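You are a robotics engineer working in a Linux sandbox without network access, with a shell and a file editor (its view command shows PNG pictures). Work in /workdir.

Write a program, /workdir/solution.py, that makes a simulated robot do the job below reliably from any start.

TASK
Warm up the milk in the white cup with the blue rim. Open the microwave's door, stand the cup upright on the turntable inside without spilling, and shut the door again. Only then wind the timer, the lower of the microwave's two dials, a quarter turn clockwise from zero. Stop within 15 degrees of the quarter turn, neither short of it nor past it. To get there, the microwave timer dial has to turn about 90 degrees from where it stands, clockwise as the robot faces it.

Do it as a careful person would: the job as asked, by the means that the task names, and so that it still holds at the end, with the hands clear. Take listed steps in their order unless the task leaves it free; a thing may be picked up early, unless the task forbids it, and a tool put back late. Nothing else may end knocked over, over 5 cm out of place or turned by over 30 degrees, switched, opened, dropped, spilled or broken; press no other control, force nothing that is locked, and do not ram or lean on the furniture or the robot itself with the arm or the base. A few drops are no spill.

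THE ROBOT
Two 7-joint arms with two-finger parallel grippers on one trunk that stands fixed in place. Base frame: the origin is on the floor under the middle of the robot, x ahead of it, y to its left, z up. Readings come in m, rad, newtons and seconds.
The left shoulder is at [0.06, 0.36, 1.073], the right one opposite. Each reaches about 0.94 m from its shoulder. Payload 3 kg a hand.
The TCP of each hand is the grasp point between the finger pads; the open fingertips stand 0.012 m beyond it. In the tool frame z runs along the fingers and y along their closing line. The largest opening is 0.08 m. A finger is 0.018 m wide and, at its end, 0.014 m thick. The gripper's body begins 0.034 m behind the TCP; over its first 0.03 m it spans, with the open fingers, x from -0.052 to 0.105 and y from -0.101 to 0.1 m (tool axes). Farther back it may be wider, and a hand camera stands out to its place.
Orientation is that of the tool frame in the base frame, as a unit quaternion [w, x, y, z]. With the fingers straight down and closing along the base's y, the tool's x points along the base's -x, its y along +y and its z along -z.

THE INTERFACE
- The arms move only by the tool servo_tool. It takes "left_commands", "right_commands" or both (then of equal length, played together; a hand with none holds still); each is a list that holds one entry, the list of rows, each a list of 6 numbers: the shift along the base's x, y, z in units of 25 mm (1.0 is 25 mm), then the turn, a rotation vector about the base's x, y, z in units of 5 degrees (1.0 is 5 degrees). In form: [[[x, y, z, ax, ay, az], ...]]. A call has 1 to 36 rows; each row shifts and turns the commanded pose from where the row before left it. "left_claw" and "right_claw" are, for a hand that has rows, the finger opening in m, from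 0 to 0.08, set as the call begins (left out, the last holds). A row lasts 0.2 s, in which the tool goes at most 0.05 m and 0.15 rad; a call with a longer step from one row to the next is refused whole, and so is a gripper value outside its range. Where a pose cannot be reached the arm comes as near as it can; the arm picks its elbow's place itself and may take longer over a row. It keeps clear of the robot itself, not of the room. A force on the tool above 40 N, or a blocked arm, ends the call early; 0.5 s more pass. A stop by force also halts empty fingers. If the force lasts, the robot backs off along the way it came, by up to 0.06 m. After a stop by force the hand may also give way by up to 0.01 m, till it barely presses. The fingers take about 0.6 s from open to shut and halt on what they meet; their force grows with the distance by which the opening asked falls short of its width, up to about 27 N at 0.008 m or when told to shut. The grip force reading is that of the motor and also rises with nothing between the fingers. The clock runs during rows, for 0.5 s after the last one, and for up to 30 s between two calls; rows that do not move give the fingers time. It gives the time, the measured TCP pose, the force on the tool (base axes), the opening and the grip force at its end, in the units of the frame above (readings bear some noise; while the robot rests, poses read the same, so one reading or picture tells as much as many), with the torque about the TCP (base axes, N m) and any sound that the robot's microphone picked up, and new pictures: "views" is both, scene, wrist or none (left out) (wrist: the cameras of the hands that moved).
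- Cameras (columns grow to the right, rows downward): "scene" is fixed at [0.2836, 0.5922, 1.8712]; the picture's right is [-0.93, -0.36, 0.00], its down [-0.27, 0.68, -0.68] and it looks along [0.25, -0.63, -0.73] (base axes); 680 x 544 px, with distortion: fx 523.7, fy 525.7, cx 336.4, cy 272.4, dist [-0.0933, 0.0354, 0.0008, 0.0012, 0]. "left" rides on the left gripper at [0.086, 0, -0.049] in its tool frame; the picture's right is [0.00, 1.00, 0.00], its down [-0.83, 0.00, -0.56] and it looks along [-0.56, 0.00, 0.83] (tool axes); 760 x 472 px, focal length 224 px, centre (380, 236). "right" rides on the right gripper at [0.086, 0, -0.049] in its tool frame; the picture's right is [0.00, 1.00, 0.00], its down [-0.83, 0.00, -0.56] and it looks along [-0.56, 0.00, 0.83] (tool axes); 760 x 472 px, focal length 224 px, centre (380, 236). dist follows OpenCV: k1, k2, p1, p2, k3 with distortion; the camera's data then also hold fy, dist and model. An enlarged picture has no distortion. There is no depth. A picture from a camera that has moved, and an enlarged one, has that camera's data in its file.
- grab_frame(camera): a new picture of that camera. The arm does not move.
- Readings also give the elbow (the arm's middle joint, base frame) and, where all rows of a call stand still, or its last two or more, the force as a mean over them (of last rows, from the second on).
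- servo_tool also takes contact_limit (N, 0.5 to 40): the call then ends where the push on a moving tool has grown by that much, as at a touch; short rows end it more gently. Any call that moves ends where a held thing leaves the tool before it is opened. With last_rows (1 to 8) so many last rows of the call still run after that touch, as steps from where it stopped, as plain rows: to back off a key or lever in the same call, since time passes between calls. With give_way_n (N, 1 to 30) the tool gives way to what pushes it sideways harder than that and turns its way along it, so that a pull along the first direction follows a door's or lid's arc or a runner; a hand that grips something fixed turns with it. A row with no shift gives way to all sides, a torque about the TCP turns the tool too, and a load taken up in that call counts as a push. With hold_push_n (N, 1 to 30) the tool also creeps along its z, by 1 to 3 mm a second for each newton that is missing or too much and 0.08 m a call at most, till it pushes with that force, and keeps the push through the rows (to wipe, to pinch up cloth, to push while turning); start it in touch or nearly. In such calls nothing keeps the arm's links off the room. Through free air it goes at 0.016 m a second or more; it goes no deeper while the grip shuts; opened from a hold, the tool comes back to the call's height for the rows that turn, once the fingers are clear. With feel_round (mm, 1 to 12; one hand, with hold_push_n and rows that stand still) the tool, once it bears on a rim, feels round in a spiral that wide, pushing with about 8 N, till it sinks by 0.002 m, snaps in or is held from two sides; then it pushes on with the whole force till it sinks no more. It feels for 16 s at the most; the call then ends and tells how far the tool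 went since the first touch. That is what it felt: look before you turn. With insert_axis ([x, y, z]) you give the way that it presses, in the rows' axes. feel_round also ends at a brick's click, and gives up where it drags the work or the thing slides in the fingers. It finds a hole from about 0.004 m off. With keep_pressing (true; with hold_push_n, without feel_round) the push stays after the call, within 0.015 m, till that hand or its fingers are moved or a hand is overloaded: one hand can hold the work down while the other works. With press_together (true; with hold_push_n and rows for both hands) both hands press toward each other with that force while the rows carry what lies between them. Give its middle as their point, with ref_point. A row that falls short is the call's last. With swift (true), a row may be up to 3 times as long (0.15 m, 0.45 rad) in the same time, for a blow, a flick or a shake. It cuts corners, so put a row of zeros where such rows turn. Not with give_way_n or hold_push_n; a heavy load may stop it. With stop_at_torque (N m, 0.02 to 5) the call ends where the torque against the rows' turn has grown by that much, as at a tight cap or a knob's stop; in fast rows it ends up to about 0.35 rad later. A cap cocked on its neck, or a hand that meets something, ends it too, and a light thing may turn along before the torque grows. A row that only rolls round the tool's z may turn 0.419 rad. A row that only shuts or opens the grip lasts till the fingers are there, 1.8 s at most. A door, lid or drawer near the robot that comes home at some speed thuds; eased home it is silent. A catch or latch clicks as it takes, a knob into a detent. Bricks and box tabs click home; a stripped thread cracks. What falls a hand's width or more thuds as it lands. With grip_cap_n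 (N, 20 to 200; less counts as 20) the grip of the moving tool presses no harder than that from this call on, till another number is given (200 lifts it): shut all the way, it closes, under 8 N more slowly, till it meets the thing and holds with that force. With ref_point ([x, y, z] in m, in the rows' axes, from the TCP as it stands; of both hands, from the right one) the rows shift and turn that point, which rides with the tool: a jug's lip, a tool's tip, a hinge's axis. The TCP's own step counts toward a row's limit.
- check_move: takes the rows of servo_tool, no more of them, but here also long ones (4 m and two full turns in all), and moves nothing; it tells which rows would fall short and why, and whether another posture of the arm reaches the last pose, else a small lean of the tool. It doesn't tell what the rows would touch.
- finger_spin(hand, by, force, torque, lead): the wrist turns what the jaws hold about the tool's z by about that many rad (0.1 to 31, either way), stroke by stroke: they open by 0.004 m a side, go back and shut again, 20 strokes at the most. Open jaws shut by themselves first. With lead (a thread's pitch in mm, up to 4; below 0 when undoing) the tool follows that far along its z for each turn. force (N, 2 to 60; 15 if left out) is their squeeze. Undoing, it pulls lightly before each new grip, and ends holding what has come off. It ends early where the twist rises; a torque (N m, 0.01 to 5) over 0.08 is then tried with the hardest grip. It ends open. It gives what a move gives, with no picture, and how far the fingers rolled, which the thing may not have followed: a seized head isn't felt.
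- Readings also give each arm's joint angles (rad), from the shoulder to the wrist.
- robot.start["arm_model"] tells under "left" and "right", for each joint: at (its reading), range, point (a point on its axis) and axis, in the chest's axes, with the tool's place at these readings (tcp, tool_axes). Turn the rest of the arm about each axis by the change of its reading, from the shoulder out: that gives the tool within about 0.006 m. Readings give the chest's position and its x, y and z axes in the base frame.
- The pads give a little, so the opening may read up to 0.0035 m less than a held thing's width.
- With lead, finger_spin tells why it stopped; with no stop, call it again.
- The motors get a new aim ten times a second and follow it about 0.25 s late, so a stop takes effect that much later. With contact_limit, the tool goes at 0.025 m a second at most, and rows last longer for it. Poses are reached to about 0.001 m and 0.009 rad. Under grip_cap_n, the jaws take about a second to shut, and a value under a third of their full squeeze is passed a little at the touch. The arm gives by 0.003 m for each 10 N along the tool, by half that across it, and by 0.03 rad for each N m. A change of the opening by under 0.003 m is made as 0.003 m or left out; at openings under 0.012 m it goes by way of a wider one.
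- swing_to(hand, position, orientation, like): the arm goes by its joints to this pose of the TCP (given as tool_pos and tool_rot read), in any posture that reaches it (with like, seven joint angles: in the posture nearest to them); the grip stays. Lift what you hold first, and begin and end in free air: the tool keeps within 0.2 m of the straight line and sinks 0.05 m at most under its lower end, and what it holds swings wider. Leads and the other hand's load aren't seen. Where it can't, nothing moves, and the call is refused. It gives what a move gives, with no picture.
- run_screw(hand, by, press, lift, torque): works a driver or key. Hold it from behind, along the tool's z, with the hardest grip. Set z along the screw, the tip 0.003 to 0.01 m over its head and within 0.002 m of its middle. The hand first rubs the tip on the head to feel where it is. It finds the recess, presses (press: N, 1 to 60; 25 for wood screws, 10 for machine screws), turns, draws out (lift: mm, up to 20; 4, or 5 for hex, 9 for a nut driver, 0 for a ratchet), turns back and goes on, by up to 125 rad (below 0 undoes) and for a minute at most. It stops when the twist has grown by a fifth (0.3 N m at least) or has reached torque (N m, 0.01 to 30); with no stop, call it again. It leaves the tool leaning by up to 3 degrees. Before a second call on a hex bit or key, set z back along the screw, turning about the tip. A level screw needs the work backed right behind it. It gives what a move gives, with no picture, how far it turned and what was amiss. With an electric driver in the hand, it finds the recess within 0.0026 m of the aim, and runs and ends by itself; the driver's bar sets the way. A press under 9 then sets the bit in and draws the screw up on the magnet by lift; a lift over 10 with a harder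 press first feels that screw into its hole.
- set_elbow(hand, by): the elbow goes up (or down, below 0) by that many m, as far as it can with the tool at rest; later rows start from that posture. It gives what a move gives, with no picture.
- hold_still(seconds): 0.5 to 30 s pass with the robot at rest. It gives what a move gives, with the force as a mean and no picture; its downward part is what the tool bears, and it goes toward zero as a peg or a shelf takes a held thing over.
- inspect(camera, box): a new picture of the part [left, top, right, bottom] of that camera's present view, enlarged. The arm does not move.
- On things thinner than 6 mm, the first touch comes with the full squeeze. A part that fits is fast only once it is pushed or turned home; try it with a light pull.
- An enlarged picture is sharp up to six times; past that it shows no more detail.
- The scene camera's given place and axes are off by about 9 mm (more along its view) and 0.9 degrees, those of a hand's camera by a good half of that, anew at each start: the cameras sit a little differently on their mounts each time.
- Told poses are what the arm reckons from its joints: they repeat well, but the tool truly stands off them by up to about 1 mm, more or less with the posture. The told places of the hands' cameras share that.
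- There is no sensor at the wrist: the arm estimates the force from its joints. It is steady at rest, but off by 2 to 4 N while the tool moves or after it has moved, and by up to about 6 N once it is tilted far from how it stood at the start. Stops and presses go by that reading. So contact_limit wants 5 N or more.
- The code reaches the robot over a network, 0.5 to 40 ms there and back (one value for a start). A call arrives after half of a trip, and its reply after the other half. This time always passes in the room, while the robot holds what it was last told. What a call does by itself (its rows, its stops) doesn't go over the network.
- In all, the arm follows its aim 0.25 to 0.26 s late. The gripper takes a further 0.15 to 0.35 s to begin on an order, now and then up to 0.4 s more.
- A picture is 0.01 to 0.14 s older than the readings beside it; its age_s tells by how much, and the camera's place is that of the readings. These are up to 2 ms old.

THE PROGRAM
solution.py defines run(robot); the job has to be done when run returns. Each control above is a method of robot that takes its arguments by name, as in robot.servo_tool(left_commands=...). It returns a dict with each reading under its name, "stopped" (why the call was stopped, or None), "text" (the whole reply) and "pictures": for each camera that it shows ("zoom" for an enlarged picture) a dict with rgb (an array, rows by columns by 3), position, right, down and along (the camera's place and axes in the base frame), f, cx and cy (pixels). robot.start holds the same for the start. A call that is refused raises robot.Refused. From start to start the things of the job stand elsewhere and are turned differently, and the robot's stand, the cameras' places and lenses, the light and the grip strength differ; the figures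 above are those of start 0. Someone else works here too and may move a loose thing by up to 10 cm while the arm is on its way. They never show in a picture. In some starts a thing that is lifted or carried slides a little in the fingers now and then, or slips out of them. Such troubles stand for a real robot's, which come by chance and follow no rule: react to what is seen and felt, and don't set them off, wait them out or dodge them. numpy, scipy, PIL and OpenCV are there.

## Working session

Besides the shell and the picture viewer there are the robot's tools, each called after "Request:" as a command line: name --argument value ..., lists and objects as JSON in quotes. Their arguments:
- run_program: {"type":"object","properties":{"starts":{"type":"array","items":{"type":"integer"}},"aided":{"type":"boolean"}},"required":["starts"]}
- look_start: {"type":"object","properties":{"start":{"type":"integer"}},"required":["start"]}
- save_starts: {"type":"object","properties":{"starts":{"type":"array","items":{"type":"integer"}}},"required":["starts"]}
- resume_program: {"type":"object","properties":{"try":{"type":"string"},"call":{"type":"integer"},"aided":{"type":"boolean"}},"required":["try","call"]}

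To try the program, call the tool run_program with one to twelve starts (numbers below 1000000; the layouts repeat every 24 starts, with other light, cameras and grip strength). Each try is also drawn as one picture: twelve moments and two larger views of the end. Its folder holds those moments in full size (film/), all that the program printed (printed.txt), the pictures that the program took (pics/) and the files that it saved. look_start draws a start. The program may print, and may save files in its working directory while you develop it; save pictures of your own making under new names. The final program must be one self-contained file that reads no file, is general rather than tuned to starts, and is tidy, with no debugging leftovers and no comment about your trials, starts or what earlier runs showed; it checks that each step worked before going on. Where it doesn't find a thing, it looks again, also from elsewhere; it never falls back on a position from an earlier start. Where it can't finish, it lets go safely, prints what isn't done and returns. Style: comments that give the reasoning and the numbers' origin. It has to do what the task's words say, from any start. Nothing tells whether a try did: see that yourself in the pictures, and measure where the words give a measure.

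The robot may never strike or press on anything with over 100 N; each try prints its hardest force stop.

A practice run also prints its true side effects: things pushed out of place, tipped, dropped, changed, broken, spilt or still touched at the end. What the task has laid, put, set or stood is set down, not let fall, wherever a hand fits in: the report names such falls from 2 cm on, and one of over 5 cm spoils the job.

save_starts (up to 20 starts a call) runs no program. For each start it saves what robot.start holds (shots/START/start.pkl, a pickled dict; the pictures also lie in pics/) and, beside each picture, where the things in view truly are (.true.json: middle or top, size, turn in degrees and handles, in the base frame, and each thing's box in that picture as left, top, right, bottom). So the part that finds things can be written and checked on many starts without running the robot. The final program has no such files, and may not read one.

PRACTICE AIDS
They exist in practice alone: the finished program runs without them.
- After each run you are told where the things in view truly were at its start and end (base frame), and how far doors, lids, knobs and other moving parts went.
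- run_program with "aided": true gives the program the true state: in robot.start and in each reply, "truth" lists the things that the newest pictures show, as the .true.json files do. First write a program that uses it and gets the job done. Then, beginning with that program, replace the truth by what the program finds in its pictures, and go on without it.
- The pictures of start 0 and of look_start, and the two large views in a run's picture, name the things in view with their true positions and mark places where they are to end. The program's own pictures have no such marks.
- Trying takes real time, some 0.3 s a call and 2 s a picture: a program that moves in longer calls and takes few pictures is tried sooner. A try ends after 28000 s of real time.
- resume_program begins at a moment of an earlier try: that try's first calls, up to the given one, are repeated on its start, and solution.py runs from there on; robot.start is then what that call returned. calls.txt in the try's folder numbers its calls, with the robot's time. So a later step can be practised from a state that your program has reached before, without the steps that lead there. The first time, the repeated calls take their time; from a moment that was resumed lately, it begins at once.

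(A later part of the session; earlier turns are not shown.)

```bash
cd /workdir && cat src/30_arm.py src/40_plan.py
```

```text
# ---------------------------------------------------------------------------------------------
# The arms. The robot keeps clear of itself but not of the room, so every motion is tried on
# this model first.
# ---------------------------------------------------------------------------------------------
# From each joint to the next with all readings zero, as robot.start["arm_model"] gives it.
# The joints turn about z and y by turns; the left arm is the right one's mirror image.
LINKS = np.array([(0, 0, 0), (0, 0, 0), (0, 0, 0.316), (0.0825, 0, 0), (-0.0825, 0, 0.384),
                  (0, 0, 0), (-0.088, 0, 0), (0, 0, 0.207)])
# Balls (x, y, z, radius) that cover each link of the right arm in its joint's frame; the last
# set is in the tool frame.
BALLS = [
    [(0, 0, -0.28, 0.10), (0, 0, -0.19, 0.07), (0, -0.02, -0.10, 0.065), (0, -0.07, 0, 0.065)],
    [(0, 0.07, 0, 0.065), (0, 0.03, 0.075, 0.065), (0, 0, 0.14, 0.06), (0, 0, 0.195, 0.06)],
    [(0, 0, -0.07, 0.06), (0.04, 0.03, -0.035, 0.06), (0.0825, 0.055, 0, 0.062)],
    [(0, -0.055, 0, 0.062), (-0.04, -0.03, 0.035, 0.06), (-0.0825, 0, 0.075, 0.06),
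     (-0.0825, 0, 0.12, 0.058)],
    [(0, 0, -0.22, 0.058), (0, 0.03, -0.185, 0.055), (0, 0.06, -0.145, 0.046), (0, 0.08, -0.105, 0.042),
     (0, 0.085, -0.07, 0.042), (0, 0.085, -0.035, 0.044), (0, 0.082, 0, 0.052), (0, 0.045, 0, 0.05)],
    [(0, -0.005, 0, 0.052), (-0.045, -0.005, -0.005, 0.055), (-0.088, 0, -0.042, 0.049),
     (-0.088, 0, -0.01, 0.047), (-0.088, 0, 0.018, 0.046)],
    [(0, 0, -0.165, 0.046), (0, 0, -0.145, 0.046), (0, 0, -0.125, 0.046), (0, -0.05, -0.128, 0.03),
     (0, -0.072, -0.124, 0.024), (0, 0.06, -0.122, 0.014), (0, 0.09, -0.12, 0.016)],
]
# A rough cover of the open hand, for moves through free air.
HAND_BALLS = ([(0, y, z, 0.031) for y in np.linspace(-0.082, 0.082, 6) for z in (-0.052, -0.09)]
              + [(0.09, 0, -0.066, 0.023), (0.05, 0, -0.08, 0.02), (-0.036, 0, -0.062, 0.028)]
              + [(0, y, z, 0.018) for y in (-0.052, 0, 0.052) for z in (0.0, -0.022)])
# The robot's own plinth and the post between its arms, in the base frame.
STAND = np.array([(-0.20, 0.20, -0.52, 0.52, 0.0, 0.745), (-0.21, -0.14, -0.035, 0.035, 0.0, 2.0)])


class Arm:
    def __init__(self, side, start):
        model = start["arm_model"][side]
        self.side = side
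        self.mirror = np.sign(model["axis"][0][2])
        self.shoulder = np.add(start["chest position"], model["point"][0])
        self.low, self.high = np.array(model["range"]).T
        flip = np.array([1, self.mirror, 1, 1])
        self.balls = [np.array(b, float) * flip for b in BALLS]
        self.hand_balls = np.array(HAND_BALLS)
        self.shunned = []   # postures that the robot would not take

    def frames(self, q):
        """Places (..., 8, 3) and axes (..., 8, 3, 3) of the seven joints and the tool."""
        p, r = np.broadcast_to(self.shoulder, q.shape[:-1] + (3,)), np.eye(3)
        places, axes = [], []
        for i, link in enumerate(LINKS):
            p = p + r @ link
            if i < 7:
                r = r @ (turn("y", q[..., i]) if i % 2 else turn("z", self.mirror * q[..., i]))
            places.append(p)
            axes.append(r)
        return np.stack(places, -2), np.stack(axes, -3)

    def tool(self, q):
        places, axes = self.frames(q)
        return places[..., 7, :], axes[..., 7, :, :]

    def elbow(self, q):
        return self.frames(q)[0][..., 3, :]

    def solve(self, q, p, r, rounds):
        """Joint angles for a tool pose by least-motion steps from q, and the error left (m;
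        0.3 m of lever for a turn). The robot's own servo moves its elbow in this way too."""
        for k in range(rounds + 1):
            places, axes = self.frames(q)
            error = np.concatenate([p - places[..., 7, :],
                                    0.3 * rotvec(r @ inverse(axes[..., 7, :, :]))], -1)
            if k == rounds:
                return q, np.linalg.norm(error, axis=-1)
            spin = np.stack([axes[..., i, :, 1] if i % 2 else self.mirror * axes[..., i, :, 2]
                             for i in range(7)], -2)
            jt = np.concatenate([np.cross(spin, places[..., 7:, :] - places[..., :7, :]), 0.3 * spin], -1)
            dq = apply(jt, np.linalg.solve(inverse(jt) @ jt + 2e-4 * np.eye(6), error[..., None])[..., 0])
            dq *= np.minimum(1, 0.4 / (np.abs(dq).max(-1, keepdims=True) + 1e-9))
            q = np.clip(q + dq, self.low, self.high)

    def slack(self, q):
        """How far (rad) the nearest joint is from the end of its range."""
        return np.minimum(q - self.low, self.high - q).min(-1)

    def postures(self, p, r, each, rng):
        """Ways to reach the poses (n, ...), from random beginnings: pose numbers and joints."""
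        index = np.repeat(np.arange(len(p)), each)
        q = rng.uniform(self.low, self.high, (len(index), 7))
        q[:, :4] = rng.uniform((-1.6, -1.0, -1.6, 0.8), (1.6, 1.5, 1.6, 2.8), (len(index), 4))
        q, error = self.solve(q, p[index], r[index], 22)
        good = (error < 5e-4) & (self.slack(q) > 0.05)
        return index[good], q[good]

    def cover(self, q, hand=False):
        """Middles (..., n, 3) and radii of the balls round the arm."""
        places, axes = self.frames(q)
        sets = list(zip((0, 1, 2, 3, 4, 5, 7), self.balls)) + ([(7, self.hand_balls)] if hand else [])
        middles = [places[..., i, None, :] + b[:, :3] @ inverse(axes[..., i, :, :]) for i, b in sets]
        return np.concatenate(middles, -2), np.concatenate([b[:, 3] for _, b in sets])


def ball_gap(a, ra, b, rb):
    """The least gap between two sets of balls."""
    square = (a ** 2).sum(-1)[..., :, None] + (b ** 2).sum(-1)[..., None, :] - 2 * a @ inverse(b)
    return (np.sqrt(np.maximum(square, 0)) - ra[:, None] - rb).min((-1, -2))


# ---------------------------------------------------------------------------------------------
# Planning. Each step has a family of tool paths (oven frame); all are tried from many postures
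# of both arms and the best is taken. "Room" is the tightest clearance on the way, in units of
# what is comfortable: 1 is ample, and under LEAST_ROOM a path is not used.
# ---------------------------------------------------------------------------------------------
HAND_ROOM = 0.008    # m: the hand's shape and the microwave's place are known to about 2 mm
ARM_ROOM = 0.022     # m: the balls are good to 5 mm and the elbow strays by 0.04 rad
SELF_ROOM = 0.04     # m: to the robot's own parts, where it would turn aside by itself
JOINT_ROOM = 0.2     # rad: at the end of a joint's range the servo jumps to another posture
LEAST_ROOM = 0.3
# An idle arm is folded over its own base and turned outward, away from the work and the other arm.
PARKED = np.array([-1.2, -0.35, 0.0, 2.0, 0.0, 1.7, -0.3])
WIDE_OPEN = 99.0     # degrees: the door's stop is at 100, and an arm may need nearly all of it
DOOR_GAP, DIAL_GAP = 0.046, 0.056   # finger openings on the way in: 9 mm to spare on either side

# Ways to hold the door: the TCP in the shut door's frame; the hand's yaw, pitch and roll; the width
# of what it holds. A steep hand takes the bar's top end, so that the palm stays above it. Where the
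# bar swings too near the robot's own shoulder, the door's top edge serves for that stretch.
DOOR_HOLDS = np.array(
    [(BAR[0] + 0.001, BAR[1], z, 0, pitch, roll, BAR_WIDTH) for pitch, roll, z in (
        (55, 180, 1.069), (68, 180, 1.074), (42, 180, 1.068), (55, 0, 1.070), (22, 180, 1.03), (22, 0, 1.0))]
    + [(DOOR_WIDTH / 2, y, 1.117, yaw, pitch, roll, DOOR_WIDTH) for y in (-0.31, -0.22) for roll in (0, 180)
       for yaw, pitch in ((90, 60), (90, 75), (90, 90), (-90, 75))])
# Ways to hold the cup: pitch, roll, the TCP's height over its foot, and how far the TCP stays
# short of its axis so that the palm clears the rim by 3 mm. Only a flat hand with the camera on
# top fits into the 0.188 m over the turntable, and then the cup's handle has to point away.
CARRY_HOLDS = np.array([(18, 0, 0.046, 0.0065), (26, 0, 0.043, 0.008), (12, 0, 0.050, 0.0055)])
# To turn the cup or fetch it from under the drawers, it may also be held from higher up, or by
# the 6 mm of wall above its handle, which suits any heading but is the least firm.
STEEP_HOLDS = np.array([(52, 180, 0.053, 0.0), (65, 180, 0.053, 0.0), (45, 0, 0.053, 0.003)])
RIM_HOLDS = np.array([(20, 0, 0.062, 0.004), (5, 0, 0.065, 0.004)])
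FRONT_X = -0.06      # here the cup and its handle pass the roof's edge with 20 mm to spare
HIGH_Z = ROOF_Z + 0.010   # the cup goes low over the roof, where a slip does no harm
SILL_X = 0.06        # here the cup stands firmly on the turntable, and the camera is not yet inside
STAGE_X = 0.085      # here the cup's foot is 30 mm inside that edge and far from the drawers


def cup_pose(foot, yaw, hold):
    """The tool pose that holds a cup with this foot."""
    pitch, roll, height, short = np.moveaxis(hold, -1, 0)
    return foot - short[..., None] * heading_to(yaw) + height[..., None] * UP, aim(yaw, pitch, roll)


def approach(foot, yaw, hold):
    """The stops on the hand's way to the cup: above the height of its rim, 8 cm off, just clear
    of the rim, and round it. A flat hand comes in level, which keeps it under the drawers."""
    p, r = cup_pose(foot, yaw, hold)
    steep = hold[..., 0] > 40
    along = aim(yaw, np.where(steep, 40.0, 5.0))[..., 2]
    over = p - 0.095 * along + np.where(steep, 0.01, 0.105 - hold[..., 2])[..., None] * UP
    return [(over, r), (p - 0.08 * along, r), (p - 0.048 * along, r), (p, r)]


def roof_lift(foot):
    """Under the spice shelf there are only 6 mm over the cup's rim."""
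    return 0.003 if foot[0] + CUP_RADIUS > 0.19 else 0.006


def cavity_lift(hold):
    """How high the cup goes over the turntable: 12 mm, if that leaves the camera 5 mm under the ceiling."""
    top = (CAMERA_CORNERS @ aim(0 * hold[..., 0], hold[..., 0])[..., 2, :, None]).max((-1, -2))
    return np.minimum(CEILING_Z - 0.005 - top - hold[..., 2] - PLATE[2], 0.012)


def door_pose(angle, slants, hold):
    """The tool pose on the door. The bar is round, so the hand's yaw need not follow the door
    wholly: slants are by how much it is off with the door shut and wide open."""
    slant = slants[..., 0] + (slants[..., 1] - slants[..., 0]) * angle / WIDE_OPEN
    return apply(door_axes(angle), hold[..., :3]), aim(hold[..., 3] + slant - angle, hold[..., 4], hold[..., 5])


def dial_pose(roll, pitch):
    """The pads lie on the outer 13 mm of the dial's drum, and the palm passes the bar by 9 mm."""
    return TIMER + np.zeros(np.shape(roll) + (3,)) - (0.019, 0, 0), turn("x", rad(roll)) @ aim(0 * roll, pitch)


def backed(pose, by):
    p, r = pose
    return p - by * r[..., 2], r


def off_dial(pose):
    return pose[0] - (0.07, 0, 0), pose[1]


def heading_to(yaw):
    return np.stack([np.cos(rad(yaw)), np.sin(rad(yaw)), 0 * yaw], -1)


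# The cup's ways, as lists of (foot, the hand's yaw).
def roof_way(foot, yaw, gate, gate_yaw):
    """Lift, leave the drawers, and go over the roof to its edge above the gate."""
    clear = np.array([min(foot[0], STAGE_X), foot[1], ROOF_Z + 0.006])
    return [(foot + roof_lift(foot) * UP, yaw), (clear, yaw), (gate * (0, 1, 0) + (STAGE_X, 0, HIGH_Z), gate_yaw)]


def cavity_way(gate, gate_yaw, spot, yaw, hold):
    """Down to the gate in front of the opening, and in over the sill to the spot on the turntable.
    The last 5 cm go straight ahead, so that the open fingers can leave the cup by the same way."""
    lift = cavity_lift(hold)[..., None] * UP
    before = spot - 0.05 * heading_to(yaw)
    part = np.minimum((SILL_X - FRONT_X) / (before[..., 0] - FRONT_X), 1)
    sill = gate + part[..., None] * (before - gate)
    return [(gate * (1, 1, 0) + HIGH_Z * UP, gate_yaw), (gate + lift, gate_yaw),
            (sill + lift, gate_yaw + part * (yaw - gate_yaw)), (before + lift, yaw), (spot + lift, yaw)]


class Plan:
    """The chosen arm, the posture in which it begins, and the step's own figures."""

    def __init__(self, arm, q, worth, **figures):
        self.arm, self.q, self.worth, self.path = arm, q, worth, None
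        self.__dict__.update(figures)


def pick(path, index):
    return path[0][:, index], path[1][:, index]


def best(plans):
    return max((plan for plan in plans if plan is not None), key=lambda plan: plan.worth, default=None)


class Planner:
    def __init__(self, start):
        self.arms = [Arm(side, start) for side in HANDS]
        self.rng = np.random.default_rng(0)
        self.oven = None
        self.more = np.concatenate([TIMER_BOX, CUP_ZONE])   # what a hand that passes by must not touch
        self.entries = {}

    def other(self, arm):
        return self.arms[arm is self.arms[0]]

    def body_room(self, arm, q, door, other_q=None, hand=False):
        """Room of the arm in postures q; with hand, also that of a hand in free air."""
        middles, radii = arm.cover(q, hand=True)
        links = len(radii) - len(HAND_BALLS)
        n = len(radii) if hand else links
        room = arm.slack(q) / JOINT_ROOM
        if self.oven is not None:
            gap = room_distance(self.oven.to_oven(middles[..., :n, :]), door, self.more if hand else TIMER_BOX)
            room = np.minimum(room, (gap - radii[:n]).min(-1) / ARM_ROOM)
        other = self.other(arm)
        base, forearm = len(BALLS[0]), sum(map(len, BALLS[:4])) + 3
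        gap = np.minimum.reduce([
            ball_gap(middles, radii, *other.cover(PARKED if other_q is None else other_q, hand=True)),
            ball_gap(middles[..., forearm:, :], radii[forearm:], middles[..., :base + 3, :], radii[:base + 3]),
            (box_distance(middles[..., base:, :], STAND) - radii[base:]).min(-1)])
        return np.minimum(room, gap / SELF_ROOM)

    def hand_room(self, path, door, gap, more=TIMER_BOX):
        """Room of the hand alone, on paths (steps, n, ...)."""
        points = hand_skin(gap)
        doors = np.broadcast_to(door, len(path[0]))
        return np.min([room_distance(p[:, None] + points @ inverse(r), d, more).min(-1)
                       for p, r, d in zip(*path, doors)], 0) / HAND_ROOM

    def follow(self, arm, q, path, door, room):
        """Lead postures q (n, 7) along paths as the servo would: the last postures, and the room."""
        q, room = q.copy(), np.array(room, float)
        doors = np.broadcast_to(door, len(path[0]))
        for p, r, d in zip(*self.oven.pose(*path), doors):
            live = np.flatnonzero(room > LEAST_ROOM)
            if not len(live):
                break
            new, error = arm.solve(q[live], p[live], r[live], 3)
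            # Joints that race between neighbouring poses mark a singular posture.
            calm = np.where(error < 1e-3, (0.6 - np.abs(new - q[live]).max(-1)) / 0.25, 0)
            room[live] = np.minimum.reduce([room[live], calm, self.body_room(arm, new, d)])
            q[live] = new
        return q, room

    def trials(self, arm, path, door, room, each):
< truncated lines 280-286 >
... room[keep]

    def choose(self, arm, q, room, cost, **figures):
        """The best trial. Room beyond the ample counts a little, and so does a plain posture;
        with the upper arm upright the robot does not keep to the posture that it is given."""
        if not len(q):
            return None
        worth = (np.minimum(room, 1) + 0.1 * np.minimum(room, 2) - cost
                 - 0.02 * np.abs(q[:, :3]).sum(1) - 0.05 * (np.abs(q[:, 1]) < 0.15)
                 - 0.4 * sum(np.abs(q - failed).max(1) < 0.4 for failed in arm.shunned))
        k = worth.argmax()
        return Plan(arm, q[k], worth[k], room=room[k], **{name: v[k] for name, v in figures.items()})

    def search(self, path, door, room, cost, each, **figures):
        """The best of a family of paths, for either arm. The tighter it is, the longer the search."""
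        plan = None
        for enough in (1.0, 0.9, 0.7, 0.5, 0.0):
            for arm in self.arms:
                i, q, _, left = self.trials(arm, path, door, room, each)
                plan = best([plan, self.choose(arm, q, left, cost[i], number=i, **{n: np.asarray(v)[i] for n, v in figures.items()})])
            if plan and plan.room > enough:
                plan.path, plan.door = pick(path, [plan.number]), door
                break
        return plan

    def holds(self, plan, q):
        """Whether a plan is still good from the posture that the arm has really taken."""
        room = self.follow(plan.arm, q[None], plan.path, plan.door, [9.0])[1][0]
        return room > max(LEAST_ROOM, min(plan.room, 1) - 0.35)

    def route(self, arm, begin, end, other_q):
        """Postures that lead through free air from one posture to another: straight, or by way
        of one or two out of many random ones. Near the ends as little room will do as they have."""
        def room(q):
            return self.body_room(arm, q, self.oven.door if self.oven else 0, other_q, hand=True)

        def free(a, b):
            a, b = np.broadcast_arrays(a, b)
            good = np.ones(len(a), bool)
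            steps = np.linspace(0, 1, 4 * int(np.abs(b - a).max(initial=0) / 0.16 + 1) + 1)[1:].reshape(-1, 4)
            for t in steps.T[[1, 3, 0, 2]]:   # at most 0.04 rad apart in the end, coarsely first
                q = a[good] + t[:, None, None] * (b - a)[good]
                need = np.minimum(tight[0] + 2 * np.abs(q - begin).max(-1), tight[1] + 2 * np.abs(q - end).max(-1))
                good[good] = (room(q) > np.minimum(need, 1.2) - 0.1).all(0)
            return good

        def length(a, b):
            return np.linalg.norm((a - b) * (1, 1, 1, 1, 0.5, 0.5, 0.3), axis=-1)

        tight = room(np.array([begin, end]))
        if free(begin[None], end)[0]:
            return [end]
        for spread in (0.3, 0.5, 0.7, 0.9):
            mix = self.rng.dirichlet((0.6, 0.6, 0.4), 500) @ np.array([begin, end, PARKED])
            vias = mix + self.rng.normal(0, spread, mix.shape)
            vias = vias[room(vias) > 1.5][:100]
            near, far = vias[free(vias, begin)], vias[free(vias, end)]
            a, b = np.repeat(near, len(far), 0), np.tile(far, (len(near), 1))
            order = np.argsort(length(begin, a) + 1.2 * length(a, b) + length(b, end))[:100]
            for k in order[free(a[order], b[order])][:1]:
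                return [a[k], b[k], end]
        return []

    def look(self, arm, now, target, views):
        """A posture from which the hand's camera sees the target; views are rows of distance,
        yaw, pitch, roll and cost. The target then lies 20 degrees off the fingers' direction,
        in the half of the picture that they leave free."""
        gaze = aim(*views[:, 1:4].T)
        eye, r = target - views[:, :1] * gaze[..., 2], gaze @ turn("y", rad(20))
        sight = eye[:, None] + np.linspace(0, 0.75, 12)[:, None] * (target - eye)[:, None]
        clear = np.flatnonzero(room_distance(sight, self.oven.door).min(1) > 0.02)
        i, q = arm.postures(*self.oven.pose((eye - r @ CAMERA_AT)[clear], r[clear]), 6, self.rng)
        room = self.body_room(arm, q, self.oven.door, hand=True)
        i, q, room = clear[i[room > 1.3]], q[room > 1.3], room[room > 1.3]
        return self.choose(arm, q, room, views[i, 4] + 0.03 * np.abs(q - now).sum(1), view=views[i])

    def swing(self, begin, end):
        """Swing the door from one angle to another in one hold."""
        g = grid(range(len(DOOR_HOLDS)), (-15, 0, 15, 30), (-15, 0, 20, 40))
        edge = DOOR_HOLDS[g[:, 0].astype(int), 6] == DOOR_WIDTH
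        g = g[~edge | ~g[:, 1:].any(1)]
        hold, slants = DOOR_HOLDS[g[:, 0].astype(int)], np.cumsum(g[:, 1:], 1)
        angles = np.linspace(begin, end, 18)
        arc = door_pose(angles[:, None], slants, hold)
        first, last = (arc[0][0], arc[1][0]), (arc[0][-1], arc[1][-1])
        way_in, way_out = through([backed(first, 0.08), first], [2]), line(*last, *backed(last, 0.08), 2)
        path = tuple(np.concatenate([way_in[k], arc[k], way_out[k]]) for k in (0, 1))
        doors = np.r_[[begin] * 3, angles, [end] * 2]
        room = self.hand_room(tuple(a[::2] for a in path), doors[::2], DOOR_GAP, self.more)
        cost = 0.004 * np.abs(g[:, 2]) + 0.002 * np.abs(g[:, 1]) + 0.01 * np.minimum(g[:, 0], 15)
        return self.search(path, doors, room, cost, 10, hold=hold, slants=slants, end=np.full(len(g), end))

    def door(self, begin, end):
        """The whole swing, or the first of two where that is roomier."""
        plan = self.swing(begin, end)
        room = plan.room if plan else 0
        for middle in (65.0, 45.0, 80.0):
            if room < 0.7 and min(begin, end) + 10 < middle < max(begin, end) - 10:
                legs = self.swing(begin, middle), self.swing(middle, end)
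                if all(legs) and min(leg.room for leg in legs) > room:
                    plan, room = legs[0], min(leg.room for leg in legs)
        return plan

    def dial(self, by):
        """Turn the timer by its drum. The hand is 0.2 m wide and the dial only 0.09 m over the
        counter, so the hand cannot roll past 45 degrees either way."""
        g = grid((0, 8), np.arange(-40, 41, 10))
        pitch, begin = g[:, 0], g[:, 1] - by / 2
        arc = dial_pose(begin + np.linspace(0, by, 8)[:, None], pitch)
        first, last = (arc[0][0], arc[1][0]), (arc[0][-1], arc[1][-1])
        way_in, way_out = through([off_dial(first), first], [3]), line(*last, *off_dial(last), 3)
        path = tuple(np.concatenate([way_in[k], arc[k], way_out[k]]) for k in (0, 1))
        room = self.hand_room(path, 0.0, DIAL_GAP, TIMER_BOX[:0]) * 1.6   # the fingertips are meant to come near
        return self.search(path, 0.0, room, 0.005 * (np.abs(g[:, 1]) + pitch), 30, pitch=pitch, begin=begin)

    def ways_in(self, arm):
        """Ways from over the roof's edge to the turntable. They are found from the turntable
        outward, as it is tightest there; the servo's path is the same in both directions."""
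        key = arm.side, round(self.oven.door)
        if key in self.entries:
            return self.entries[key]
        found = []
        for offs in ((0.0, 0.025, 0.045), (0.065, 0.08)):     # how far the cup stands from the middle
            g = grid(range(len(CARRY_HOLDS)), offs, (-30, 0, 30), np.arange(-30, 31, 10), (-20, 0, 20), (-0.04, 0.0))
            g = g[(g[:, 1] > 0) | (g[:, 2] == 0)]
            hold, off, side, yaw = CARRY_HOLDS[g[:, 0].astype(int)], g[:, 1], rad(g[:, 2]), g[:, 3]
            spot = PLATE + off[:, None] * np.stack([-np.cos(side), np.sin(side), 0 * side], 1)
            gate = spot * (0, 1, 1) + np.stack([FRONT_X + 0 * off, g[:, 5], 0 * off], 1)
            gate_yaw = yaw + g[:, 4]
            path = through([cup_pose(*stop, hold) for stop in cavity_way(gate, gate_yaw, spot, yaw, hold)[::-1]], [2, 2, 4, 6])
            room = self.hand_room(tuple(a[:9:2] for a in path), self.oven.door, FULL_OPEN) * 1.2
            i, _, q, left = self.trials(arm, path, self.oven.door, room, 5)
            cost = 5 * off[i] + 0.02 * g[i, 0] + 0.002 * np.abs(g[i, 4])
            found.append((q, left, cost, hold[i], spot[i], yaw[i], gate[i], gate_yaw[i]))
            if (left > 1).sum() > 100:
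                break
        found = [np.concatenate(column) for column in zip(*found)]
        # Keep the best of each kind of posture, so that some of them also suit the cup's place.
        order = np.argsort(found[2] - np.minimum(found[1], 1.1))
        kind = np.c_[np.round(found[0] / 0.35), found[3][:, 0]][order]
        order = order[np.sort(np.unique(kind, axis=0, return_index=True)[1])][:120]
        self.entries[key] = [column[order] for column in found]
        return self.entries[key]

    def grasp_room(self, foot, heading, yaw, hold):
        """Room of the hand as it comes to the cup: to the furniture, and to the cup's handle,
        whose heading is known to about 6 degrees."""
        path = through([*approach(foot, yaw, hold), cup_pose(foot + roof_lift(foot) * UP, yaw, hold)], [2, 2, 2, 2])
        room = self.hand_room(tuple(a[::2] for a in path), self.oven.door, FULL_OPEN)
        handle = (foot + handle_line(heading + np.array([-6.0, 0.0, 6.0]))).reshape(-1, 3)
        local = (handle - path[0][..., None, :]) @ path[1]
        palm = box_distance(local, HAND_BOXES).min((0, 2))
        fingers = box_distance(local, np.concatenate([finger_boxes(FULL_OPEN), finger_boxes(2 * CUP_RADIUS)]))
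        over_handle = hold[:, 2] > 0.064
        gap = np.minimum(palm, np.where(over_handle, 1.0, fingers.min((0, 2)))) - HANDLE_RADIUS
        return np.minimum(room, 0.3 + gap / 0.003)

    def carry(self, foot, heading):
        """Take the cup from the roof straight into the microwave."""
        g = grid(range(len(CARRY_HOLDS)), np.arange(-60, 61, 7.5))
        holds, yaws = CARRY_HOLDS[g[:, 0].astype(int)], g[:, 1]
        rooms = self.grasp_room(foot, heading, yaws, holds)
        plans = []
        for arm in self.arms:
            q, room, cost, hold, spot, spot_yaw, gate, gate_yaw = self.ways_in(arm)
            i, j = np.nonzero((hold[:, None] == holds).all(-1) & (rooms > LEAST_ROOM))
            if not len(i):
                continue
            way = roof_way(foot, yaws[j], gate[i], gate_yaw[i]) + cavity_way(gate[i], gate_yaw[i], spot[i], spot_yaw[i], hold[i])
            poses = approach(foot, yaws[j], hold[i]) + [cup_pose(*stop, hold[i]) for stop in way]
            back = through(poses[7::-1], [4, 10, 3, 1, 1, 1, 2])
            first, left = self.follow(arm, q[i], back, self.oven.door, np.minimum(room[i], rooms[j]))
            cost = cost[i] + 0.001 * np.abs(yaws[j]) + 0.001 * np.abs(wrap(heading - yaws[j]))
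            k = np.argsort(cost - np.minimum(left, 1) + 9 * (left <= LEAST_ROOM))[:60]
            left[k] = np.minimum(left[k], self.hand_room(tuple(a[4:18:2, k] for a in back), self.oven.door, FULL_OPEN))
            k = k[left[k] > LEAST_ROOM]
            i, j = i[k], j[k]
            plan = self.choose(arm, first[k], left[k], cost[k], number=k, hold=hold[i], yaw=yaws[j], spot=spot[i],
                               spot_yaw=spot_yaw[i], gate=gate[i], gate_yaw=gate_yaw[i])
            if plan:
                plan.door = self.oven.door
                plan.path = pick(through(poses, [2, 1, 1, 1, 3, 10, 4, 6, 4, 2, 2]), [plan.number])
                plan.way = (roof_way(foot, plan.yaw, plan.gate, plan.gate_yaw)
                            + cavity_way(plan.gate, plan.gate_yaw, plan.spot, plan.spot_yaw, plan.hold))
                plans.append(plan)
        return best(plans)

    def stage(self, foot, heading, way):
        """Stand the cup near the roof's front edge, where this way into the microwave begins, with
        its handle turned away from the hand. If it stands there already, it must gain 25 degrees."""
        kinds = np.concatenate([CARRY_HOLDS[:2], STEEP_HOLDS, RIM_HOLDS])
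        weakness = np.array([0, 0, 0.02, 0.02, 0.02, 0.25, 0.6])
        g = grid(range(len(kinds)), np.arange(-70, 71, 10))
        rooms = self.grasp_room(foot, heading, g[:, 1], kinds[g[:, 0].astype(int)])
        ends = np.arange(-70.0, 71, 20)
        g, rooms = np.repeat(g, len(ends), 0), np.repeat(rooms, len(ends))
        kind, yaw, end = g[:, 0].astype(int), g[:, 1], np.tile(ends, len(g) // len(ends))
        amiss = np.abs(wrap(heading + end - yaw - way.gate_yaw))
        if np.hypot(foot[0] - STAGE_X, foot[1] - way.gate[1]) < 0.03:
            rooms = rooms * (amiss < abs(wrap(heading - way.gate_yaw)) - 25)
        cost = weakness[kind] + 0.008 * np.maximum(amiss - 30, 0) + 0.001 * amiss
        few = np.argsort(cost - np.minimum(rooms, 1) + 9 * (rooms <= LEAST_ROOM))[:260]
        hold, yaw, end, cost = kinds[kind[few]], yaw[few], end[few], cost[few]
        stops = roof_way(foot, yaw, way.gate, end)
        poses = approach(foot, yaw, hold) + [cup_pose(*stop, hold) for stop in stops]
        poses += approach(stops[-1][0] * (1, 1, 0) + ROOF_Z * UP, end, hold)[::-1]
        path = through(poses, [2, 1, 1, 1, 3, 14, 1, 1, 1, 2])
        room = np.minimum(rooms[few], self.hand_room(tuple(a[6::3] for a in path), self.oven.door, FULL_OPEN))
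        plan = self.search(path, self.oven.door, room, cost, 5, hold=hold, yaw=yaw, end=end)
        if plan:
            plan.way = roof_way(foot, plan.yaw, way.gate, plan.end)
        return plan

    def onward(self, foot, heading):
        """Take a cup that has come to stand in the doorway straight on to the turntable."""
        g = grid(range(len(CARRY_HOLDS)), np.arange(-45, 46, 7.5), (0.025, 0.045, 0.065))
        hold, yaw = CARRY_HOLDS[g[:, 0].astype(int)], g[:, 1]
        spot = foot + g[:, 2:] * heading_to(yaw)
        off = np.linalg.norm(spot - PLATE, axis=1)
        lift = cavity_lift(hold)[:, None] * UP
        stops = [cup_pose(foot + lift, yaw, hold), cup_pose(spot + lift, yaw, hold)]
        path = through(approach(foot, yaw, hold) + stops, [2, 1, 1, 1, 3])
        room = np.minimum(self.grasp_room(foot, heading, yaw, hold), self.hand_room(path, self.oven.door, FULL_OPEN) * 1.2)
        plan = self.search(path, self.oven.door, room * (off < ON_PLATE - 0.005), 5 * off, 10, hold=hold, yaw=yaw, spot=spot)
        if plan:
            plan.way = [(foot, plan.yaw), (plan.spot, plan.yaw)]
        return plan

    def cup(self, foot, heading):
        """The next thing to do with a cup that stands here. Where the straight way in is tighter
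        than the microwave itself makes it, it is worth standing the cup in a better place first."""
        if foot[2] < CEILING_Z:
            return self.onward(foot, heading)
        ways = [self.ways_in(arm) for arm in self.arms]
        way = best(self.choose(arm, *w[:3], gate=w[6], gate_yaw=w[7]) for arm, w in zip(self.arms, ways))
        plan = self.carry(foot, heading)
        if way and (plan is None or plan.room < 0.8 * min(way.room, 1)):
            return self.stage(foot, heading, way) or plan
        return plan
```

```bash
cd /workdir && sed -n 168,184p src/40_plan.py; cat src/50_moves.py src/60_sight.py
```

```text
            # Joints that race between neighbouring poses mark a singular posture.
            calm = np.where(error < 1e-3, (0.6 - np.abs(new - q[live]).max(-1)) / 0.25, 0)
            room[live] = np.minimum.reduce([room[live], calm, self.body_room(arm, new, d)])
            q[live] = new
        return q, room

    def trials(self, arm, path, door, room, each):
        """Follow each usable path from several postures: path numbers, first and last postures, room."""
        usable = np.flatnonzero(room > LEAST_ROOM)
        index, first = arm.postures(*self.oven.pose(path[0][0, usable], path[1][0, usable]), each, self.rng)
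        index = usable[index]
        last, room = self.follow(arm, first, pick(path, index), door, room[index])
        keep = room > LEAST_ROOM
        return index[keep], first[keep], last[keep], room[keep]

    def choose(self, arm, q, room, cost, **figures):
        """The best trial. Room beyond the ample counts a little, and so does a plain posture;
# ---------------------------------------------------------------------------------------------
# Moving.
# ---------------------------------------------------------------------------------------------
ROW_TIME, MOST_ROWS = 0.2, 36
# Top speeds in m/s: in free air, with milk or near things, inside the microwave, into contact.
BRISK, CALM, GENTLE, CREEP = 0.2, 0.09, 0.06, 0.025


def strides(p, r):
    """The shifts and turns from each pose to the next, and their lengths (0.3 m of lever for a turn)."""
    shifts, turns = np.diff(p, axis=0), rotvec(r[1:] @ inverse(r[:-1]))
    return shifts, turns, np.maximum(np.linalg.norm(shifts, axis=1), 0.3 * np.linalg.norm(turns, axis=1)) + 1e-9


def passed(poses, place):
    """Those of a row of poses that lie behind a tool which has stopped at this place on the way."""
    p = np.array([pose[0] for pose in poses])
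    to = np.linalg.norm(p - place, axis=1)
    return poses[:(to[:-1] + to[1:] - np.linalg.norm(np.diff(p, axis=0), axis=1)).argmin() + 1]


class Body:
    """The robot's controls, in terms of postures and of poses in the oven frame."""

    def __init__(self, robot, planner):
        self.robot, self.planner, self.now = robot, planner, robot.start
        # Rows count from the commanded pose, which under load is not the measured one.
        self.aims = {arm: self.measured(arm) for arm in planner.arms}

    def read(self, arm, name):
        return np.array(self.now[f"{arm.side}_{name}"])

    def joints(self, arm):
        return self.read(arm, "joint angles")

    def gap(self, arm):
        return float(self.read(arm, "finger_gap"))

    def measured(self, arm):
        """The tool's pose in the base frame."""
        return self.read(arm, "tool_pos"), Rotation.from_quat(np.roll(self.read(arm, "tool_rot"), -1)).as_matrix()

    def pose(self, arm):
        """The commanded pose in the oven frame."""
        p, r = self.aims[arm]
        return self.planner.oven.to_oven(p), self.planner.oven.axes.T @ r

    def play(self, arm, rows, claw=None, **options):
        if claw is not None:
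            options[f"{arm.side}_claw"] = float(claw)
        self.now = self.robot.servo_tool(**{f"{arm.side}_commands": [np.asarray(rows).tolist()]}, **options)
        return self.now["stopped"]

    def trace(self, arm, curve, speed, **options):
        """Lead the tool along curve(t), t from 0 to 1, easing in and out so that the milk stays
        calm. Tells whether it got to the end."""
        def poses(t):
            p, r = self.planner.oven.pose(*curve(t))
            return np.r_[[self.aims[arm][0]], p], np.r_[[self.aims[arm][1]], r]

        length = strides(*poses(np.linspace(0, 1, 50)))[2].sum()
        n = int(1.5 * length / (speed * ROW_TIME)) + 2   # the eased top speed is 1.5 times the mean
        t = np.arange(1, n + 1) / n
        p, r = poses(t * t * (3 - 2 * t))
        shifts, turns, _ = strides(p, r)
        rows = np.c_[shifts / 0.025, deg(turns) / 5]     # servo_tool's units
        for part in np.array_split(np.arange(n), -(-n // MOST_ROWS)):
            stopped = self.play(arm, rows[part], **options)
            self.aims[arm] = p[part[-1] + 1], r[part[-1] + 1]
            if stopped or np.linalg.norm(self.measured(arm)[0] - self.aims[arm][0]) > 0.012:
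                self.aims[arm] = self.measured(arm)
                return False
        return True

    def move(self, arm, poses, speed, **options):
        """Go through these poses in straight lines, with no halt between them."""
        def curve(t):
            legs = np.interp(t * lengths.sum(), np.r_[0, lengths.cumsum()], np.arange(len(p)))
            k = np.minimum(legs.astype(int), len(poses) - 1)
            part = (legs - k)[:, None]
            return p[k] + part * shifts[k], matrix(part * turns[k]) @ r[k]

        p, r = (np.array(column) for column in zip(self.pose(arm), *poses))
        shifts, turns, lengths = strides(p, r)
        return self.trace(arm, curve, speed, **options)

    def grip(self, arm, opening):
        """Set the fingers, give them their 1.4 s at the worst, and tell the opening."""
        self.play(arm, np.zeros((6, 6)), claw=opening)
        return self.gap(arm)

    def astray(self, arm, q):
        """How far (m) any part of the arm stands from where posture q would have it."""
        return np.linalg.norm(arm.cover(q)[0] - arm.cover(self.joints(arm))[0], axis=1).max()

    def hop(self, arm, q, within):
        """One short swing. The robot lets its elbow settle off the posture that it is given. An
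        elbow that is too high or low is then set right; else the next swing leans the other way."""
        p, r = arm.tool(q)
        like, rise = q, 0.0
        for _ in range(4):
            try:
                self.now = (self.robot.set_elbow(hand=arm.side, by=rise) if rise else self.robot.swing_to(
                    hand=arm.side, position=p.tolist(), like=like.tolist(),
                    orientation=np.roll(Rotation.from_matrix(r).as_quat(), 1).tolist()))
            except self.robot.Refused:
                return False
            self.aims[arm] = self.measured(arm) if self.now["stopped"] else (p, r)
            if self.now["stopped"] or self.astray(arm, q) < within:
                break
            miss = arm.elbow(q) - arm.elbow(self.joints(arm))
            rise = float(miss[2]) if abs(miss[2]) > max(0.4 * np.linalg.norm(miss), 0.005) else 0.0
            if not rise and self.astray(arm, q) > 0.08:
                break
            like = np.clip(like + 1.2 * (q - self.joints(arm)) * (not rise), arm.low, arm.high)
        return not self.now["stopped"] and self.astray(arm, q) < 0.04

    def reach(self, arm, end):
        """Go to a posture through free air, by another route if the robot turns one down. The
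        hops are so short that swing_to has no other way to take than the straight one."""
        for _ in range(4):
            route = self.planner.route(arm, self.joints(arm), end, self.joints(self.planner.other(arm)))
            legs = zip([self.joints(arm)] + route, route)
            hops = [q for a, b in legs for q in np.linspace(a, b, int(np.ceil(np.abs(b - a).max() / 0.7)) + 1)[1:]]
            if route and all(self.hop(arm, q, 0.008 if q is hops[-1] else 0.02) for q in hops):
                return True
        return False

    def from_park(self, arm):
        return self.astray(arm, PARKED)

    def park(self, arm):
        return self.from_park(arm) < 0.04 or self.reach(arm, PARKED)

    def travel(self, plan):
        """Park the other arm and go to where the plan begins; later plans shun a posture that failed."""
        if not self.park(self.planner.other(plan.arm)):
            return False
        if self.reach(plan.arm, plan.q) and (plan.path is None or self.planner.holds(plan, self.joints(plan.arm))):
            return True
        plan.arm.shunned.append(plan.q)
        return False


# ---------------------------------------------------------------------------------------------
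# Seeing the microwave. Its door's window is a dark rectangle in a white frame.
# ---------------------------------------------------------------------------------------------
WINDOW_X, WINDOW_Y, WINDOW_Z = 0.0005, (-0.2884, -0.0429), (0.9222, 1.0854)
FRAME_SIZE, FOCAL = np.array([760, 472]), 223.6
MOUNT_SPREAD = np.array([0.0055, 0.0055, 0.0055, 0.003, 0.003, 0.006])   # rad and m
CAMERA_AXES = np.stack([(0, 1, 0), np.cross(CAMERA_LOOKS, (0, 1, 0)), CAMERA_LOOKS], 1)


class Shot:
    """A hand camera's picture. A mount is that camera's error: turn and shift in its own axes."""

    def __init__(self, picture, gap, mount):
        self.mount = mount
        self.rgb = picture["rgb"].astype(np.float32)
        self.grey = self.rgb.mean(2)
        self.eye = np.asarray(picture["position"], float)
        self.axes = Rotation.from_matrix(np.stack([picture[k] for k in ("right", "down", "along")], 1)).as_matrix()
        self.f, self.centre = picture["f"], np.array([picture["cx"], picture["cy"]])
        # The fingers hide part of the picture; they are drawn 4 mm fatter for the mount's error.
        self.open = np.ones(self.grey.shape, np.float32)
        for box in finger_boxes(gap).reshape(-1, 3, 2) + (-0.004, 0.004):
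            corners = (grid(*box) - CAMERA_AT) @ CAMERA_AXES
            cv2.fillConvexPoly(self.open, cv2.convexHull(self.flatten(corners).astype(np.int32)), 0)

    def flatten(self, local):
        return self.centre + self.f * local[..., :2] / np.maximum(local[..., 2:], 1e-3)

    def local(self, points, mount=None):
        mount = self.mount if mount is None else mount
        return ((points - self.eye) @ self.axes - mount[3:]) @ matrix(mount[:3])

    def project(self, points, mount=None):
        """Where points of the base frame show in the picture."""
        return self.flatten(self.local(points, mount))

    def place(self):
        return self.eye + self.axes @ self.mount[3:]

    def at(self, image, pixels):
        """An image's values between its pixels, whose middles lie at the halves; 0 outside."""
        flat = np.clip(pixels.reshape(-1, 1, 2) - 0.5, -9, 9999).astype(np.float32)
        values = [cv2.remap(image, part, None, cv2.INTER_LINEAR) for part in np.split(flat, range(30000, len(flat), 30000))]
        return np.concatenate(values).reshape(pixels.shape[:-1])

    def holds(self, pixels):
        return ((pixels > 1) & (pixels < np.array(self.grey.shape[::-1]) - 1)).all(-1)

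    def sees(self, pixels):
        return self.at(self.open, pixels) > 0.999


def tame(errors, scale):
    """Errors for least squares, with those far beyond the scale counting little."""
    return np.sign(errors) * scale * np.sqrt(np.log1p((errors / scale) ** 2))


def window_edges(each):
    """Points along the window's four edges, and the directions along them and out to the frame."""
    (y0, y1), (z0, z1) = WINDOW_Y, WINDOW_Z
    corners = np.array([(WINDOW_X, y0, z0), (WINDOW_X, y1, z0), (WINDOW_X, y1, z1), (WINDOW_X, y0, z1)])
    sides = np.roll(corners, -1, 0) - corners
    points = (corners[:, None] + np.linspace(0.08, 0.92, each)[:, None] * sides[:, None]).reshape(-1, 3)
    along = np.repeat(sides / np.linalg.norm(sides, axis=1, keepdims=True), each, 0)
    return points, along, np.cross(along, (1, 0, 0))


def window_score(shots, origins, axes):
    """How well doors with these origins (n, 3) and axes (n, 3, 3) fit the pictures: the frame is
    bright and colourless all round, and the glass a step inside it much darker."""
    edge, _, out = window_edges(5)
    pairs = origins[:, None, None] + np.stack([edge + 0.018 * out, edge - 0.025 * out]) @ inverse(axes)[:, None]
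    score = np.zeros(len(origins))
    for shot in shots:
        pixels = shot.project(pairs)
        frame = shot.at(np.log(shot.rgb.min(2) + 20), pixels[:, 0])
        glass = shot.at(np.log(shot.grey + 20), pixels[:, 1])
        facing = ((origins - shot.eye) * axes[..., 0]).sum(-1) > 0.03
        score += facing * (shot.sees(pixels).all(1) * (np.clip(frame - glass, 0, 0.6) / 0.6 - 0.4)).mean(1)
    return score


def guess_ovens(shots):
    """The likeliest places of the microwave, from a search of all that the arms could reach."""
    def scores(g):
        return np.concatenate([window_score(shots, np.c_[part[:, :2], 0 * part[:, 0]], turn("z", rad(part[:, 2])))
                               for part in np.array_split(g, len(g) // 20000 + 1)])

    g = grid(np.arange(0.3, 1.05, 0.015), np.arange(-0.6, 0.9, 0.02), np.arange(-70, 71, 5))
    score, guesses = scores(g), []
    for _ in range(3):
        top = g[score.argmax()]
        score[(np.abs(g - top) < (0.05, 0.06, 12)).all(1)] = -9
        near = top + grid(*[np.linspace(-1, 1, 9)] * 3) * (0.02, 0.025, 5)
        fine = scores(near)
        guesses.append(near[fine > fine.max() - 0.03].mean(0))
    return [Oven(x, y, 0.0, yaw) for x, y, yaw in guesses]


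def find_edges(shot, oven, reach):
    """Look across the window's edges, reach (m) to either side, for the step from dark to bright.
    Gives the door's points that were found, their pixels and the edges' normals there."""
    def pixels(points):
        return shot.project(oven.to_base(points @ door_axes(oven.door).T))

    points, along, out = window_edges(20)
    middle = pixels(points)
    tangent, outward = pixels(points + 1e-3 * along) - middle, pixels(points + 1e-3 * out) - middle
    tangent /= np.linalg.norm(tangent, axis=1, keepdims=True) + 1e-9
    normal = tangent[:, ::-1] * (1, -1)
    scale = (outward * normal).sum(1)                 # pixels for each millimetre
    normal *= np.sign(scale)[:, None]
    limit = np.clip(1000 * reach * np.abs(scale), 3, 40)
    offsets = np.arange(-42, 42.1, 0.5)
    lines = middle[:, None] + offsets[:, None] * normal[:, None]
    profile = sum(shot.at(shot.grey, lines + k * tangent[:, None]) for k in (-2, -1, 0, 1, 2)) / 5
    slope = cv2.GaussianBlur(np.gradient(profile, axis=1), (11, 1), 1.5)
    slope[(np.abs(offsets) > limit[:, None]) | ~shot.sees(lines + 2 * normal[:, None])
          | ~shot.sees(lines - 2 * normal[:, None])] = 0
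    k, rows = slope.argmax(1).clip(6, len(offsets) - 7), np.arange(len(points))
    a, b, c = (slope[rows, k + j] for j in (-1, 0, 1))
    found = middle + (offsets[k] + 0.25 * (a - c) / np.minimum(a - 2 * b + c, -1e-6))[:, None] * normal
    good = (np.minimum(a, c) > 0) & (profile[rows, k + 6] > 1.35 * profile[rows, k - 6] + 5)
    return points[good], found[good], normal[good]


def edge_errors(shot, oven, edges, mount=None):
    """How far the found edges lie from the model's, in pixels of an unenlarged picture."""
    points, found, normal = edges
    pixels = shot.project(oven.to_base(points @ door_axes(oven.door).T), mount)
    return ((pixels - found) * normal).sum(1) * FOCAL / shot.f


def fit_oven(shots, oven, mounts, reaches):
    """Fit the shut microwave's place and both cameras' mounts to all pictures together.
    Gives the fitted oven and, for each picture, the share of the window's edge that fits."""
    def errors(v):
        seen = np.concatenate([edge_errors(shot, Oven(*v[:4]), e, v[4:10] if shot.mount is mounts[0] else v[10:])
                               for shot, e in zip(shots, edges)])
        # Edges count as good to 0.6 px. The robot's description gives the spread of the mounts.
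        return np.r_[tame(seen, 200 * reach) / 0.6, v[2] / 0.0005, v[4:] / np.tile(MOUNT_SPREAD, 2)]

    for reach in reaches:
        edges = [find_edges(shot, oven, reach) for shot in shots]
        v = least_squares(errors, np.r_[oven.origin, oven.yaw, mounts[0], mounts[1]],
                          x_scale=np.r_[[1.0] * 3, 100, [1.0] * 12], max_nfev=15).x
        oven, mounts[0][:], mounts[1][:] = Oven(*v[:4]), v[4:10], v[10:]
    return oven, np.array([(np.abs(edge_errors(shot, oven, e)) < 1.5).sum() / 80 for shot, e in zip(shots, edges)])


def door_angle(shot, oven):
    """How far the door is open, in degrees, and the share of its window's edge that fits."""
    def errors(v):
        trial.door = v[0]
        return edge_errors(shot, trial, edges)

    angles = np.arange(-2, 102.1, 0.5)
    score = window_score([shot], np.tile(oven.origin, (len(angles), 1)), oven.axes @ door_axes(angles))
    trial = Oven(*oven.origin, oven.yaw)
    trial.door = begin = np.median(angles[score > score.max() - 0.03])
    for reach in (0.02, 0.008, 0.003):
        edges = find_edges(shot, trial, reach)
        trial.door = least_squares(lambda v: np.r_[tame(errors(v), 200 * reach), 0.01 * (v - begin)], [trial.door]).x[0]
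    return trial.door, (np.abs(errors([trial.door])) < 2).sum() / 80


def dial_angle(shot, oven):
    """The timer's turn from zero, in degrees, by the long edges of its ridge, which stands upright
    at zero; and how far these edges stand out from any other direction."""
    angles = np.arange(-30.0, 150.0)
    flat = grid([-0.032], np.linspace(-0.011, 0.011, 111), np.linspace(-0.014, 0.014, 57))
    pixels = shot.project(oven.to_base(TIMER + flat @ inverse(turn("x", rad(angles)))))
    patch = shot.at(cv2.GaussianBlur(np.log(shot.grey + 10), (0, 0), 1.0), pixels).reshape(-1, 111, 57)
    # The edges are faint, 2 % of the brightness; the black figures round the dial must not outweigh them.
    score = (np.tanh(np.diff(patch, axis=1) / 0.01).mean(2) ** 2).mean(1)
    angle = angles[score.argmax()]
    return angle, score.max() / (score[np.abs(wrap(2 * (angles - angle))) > 40].max() + 1e-9)
```

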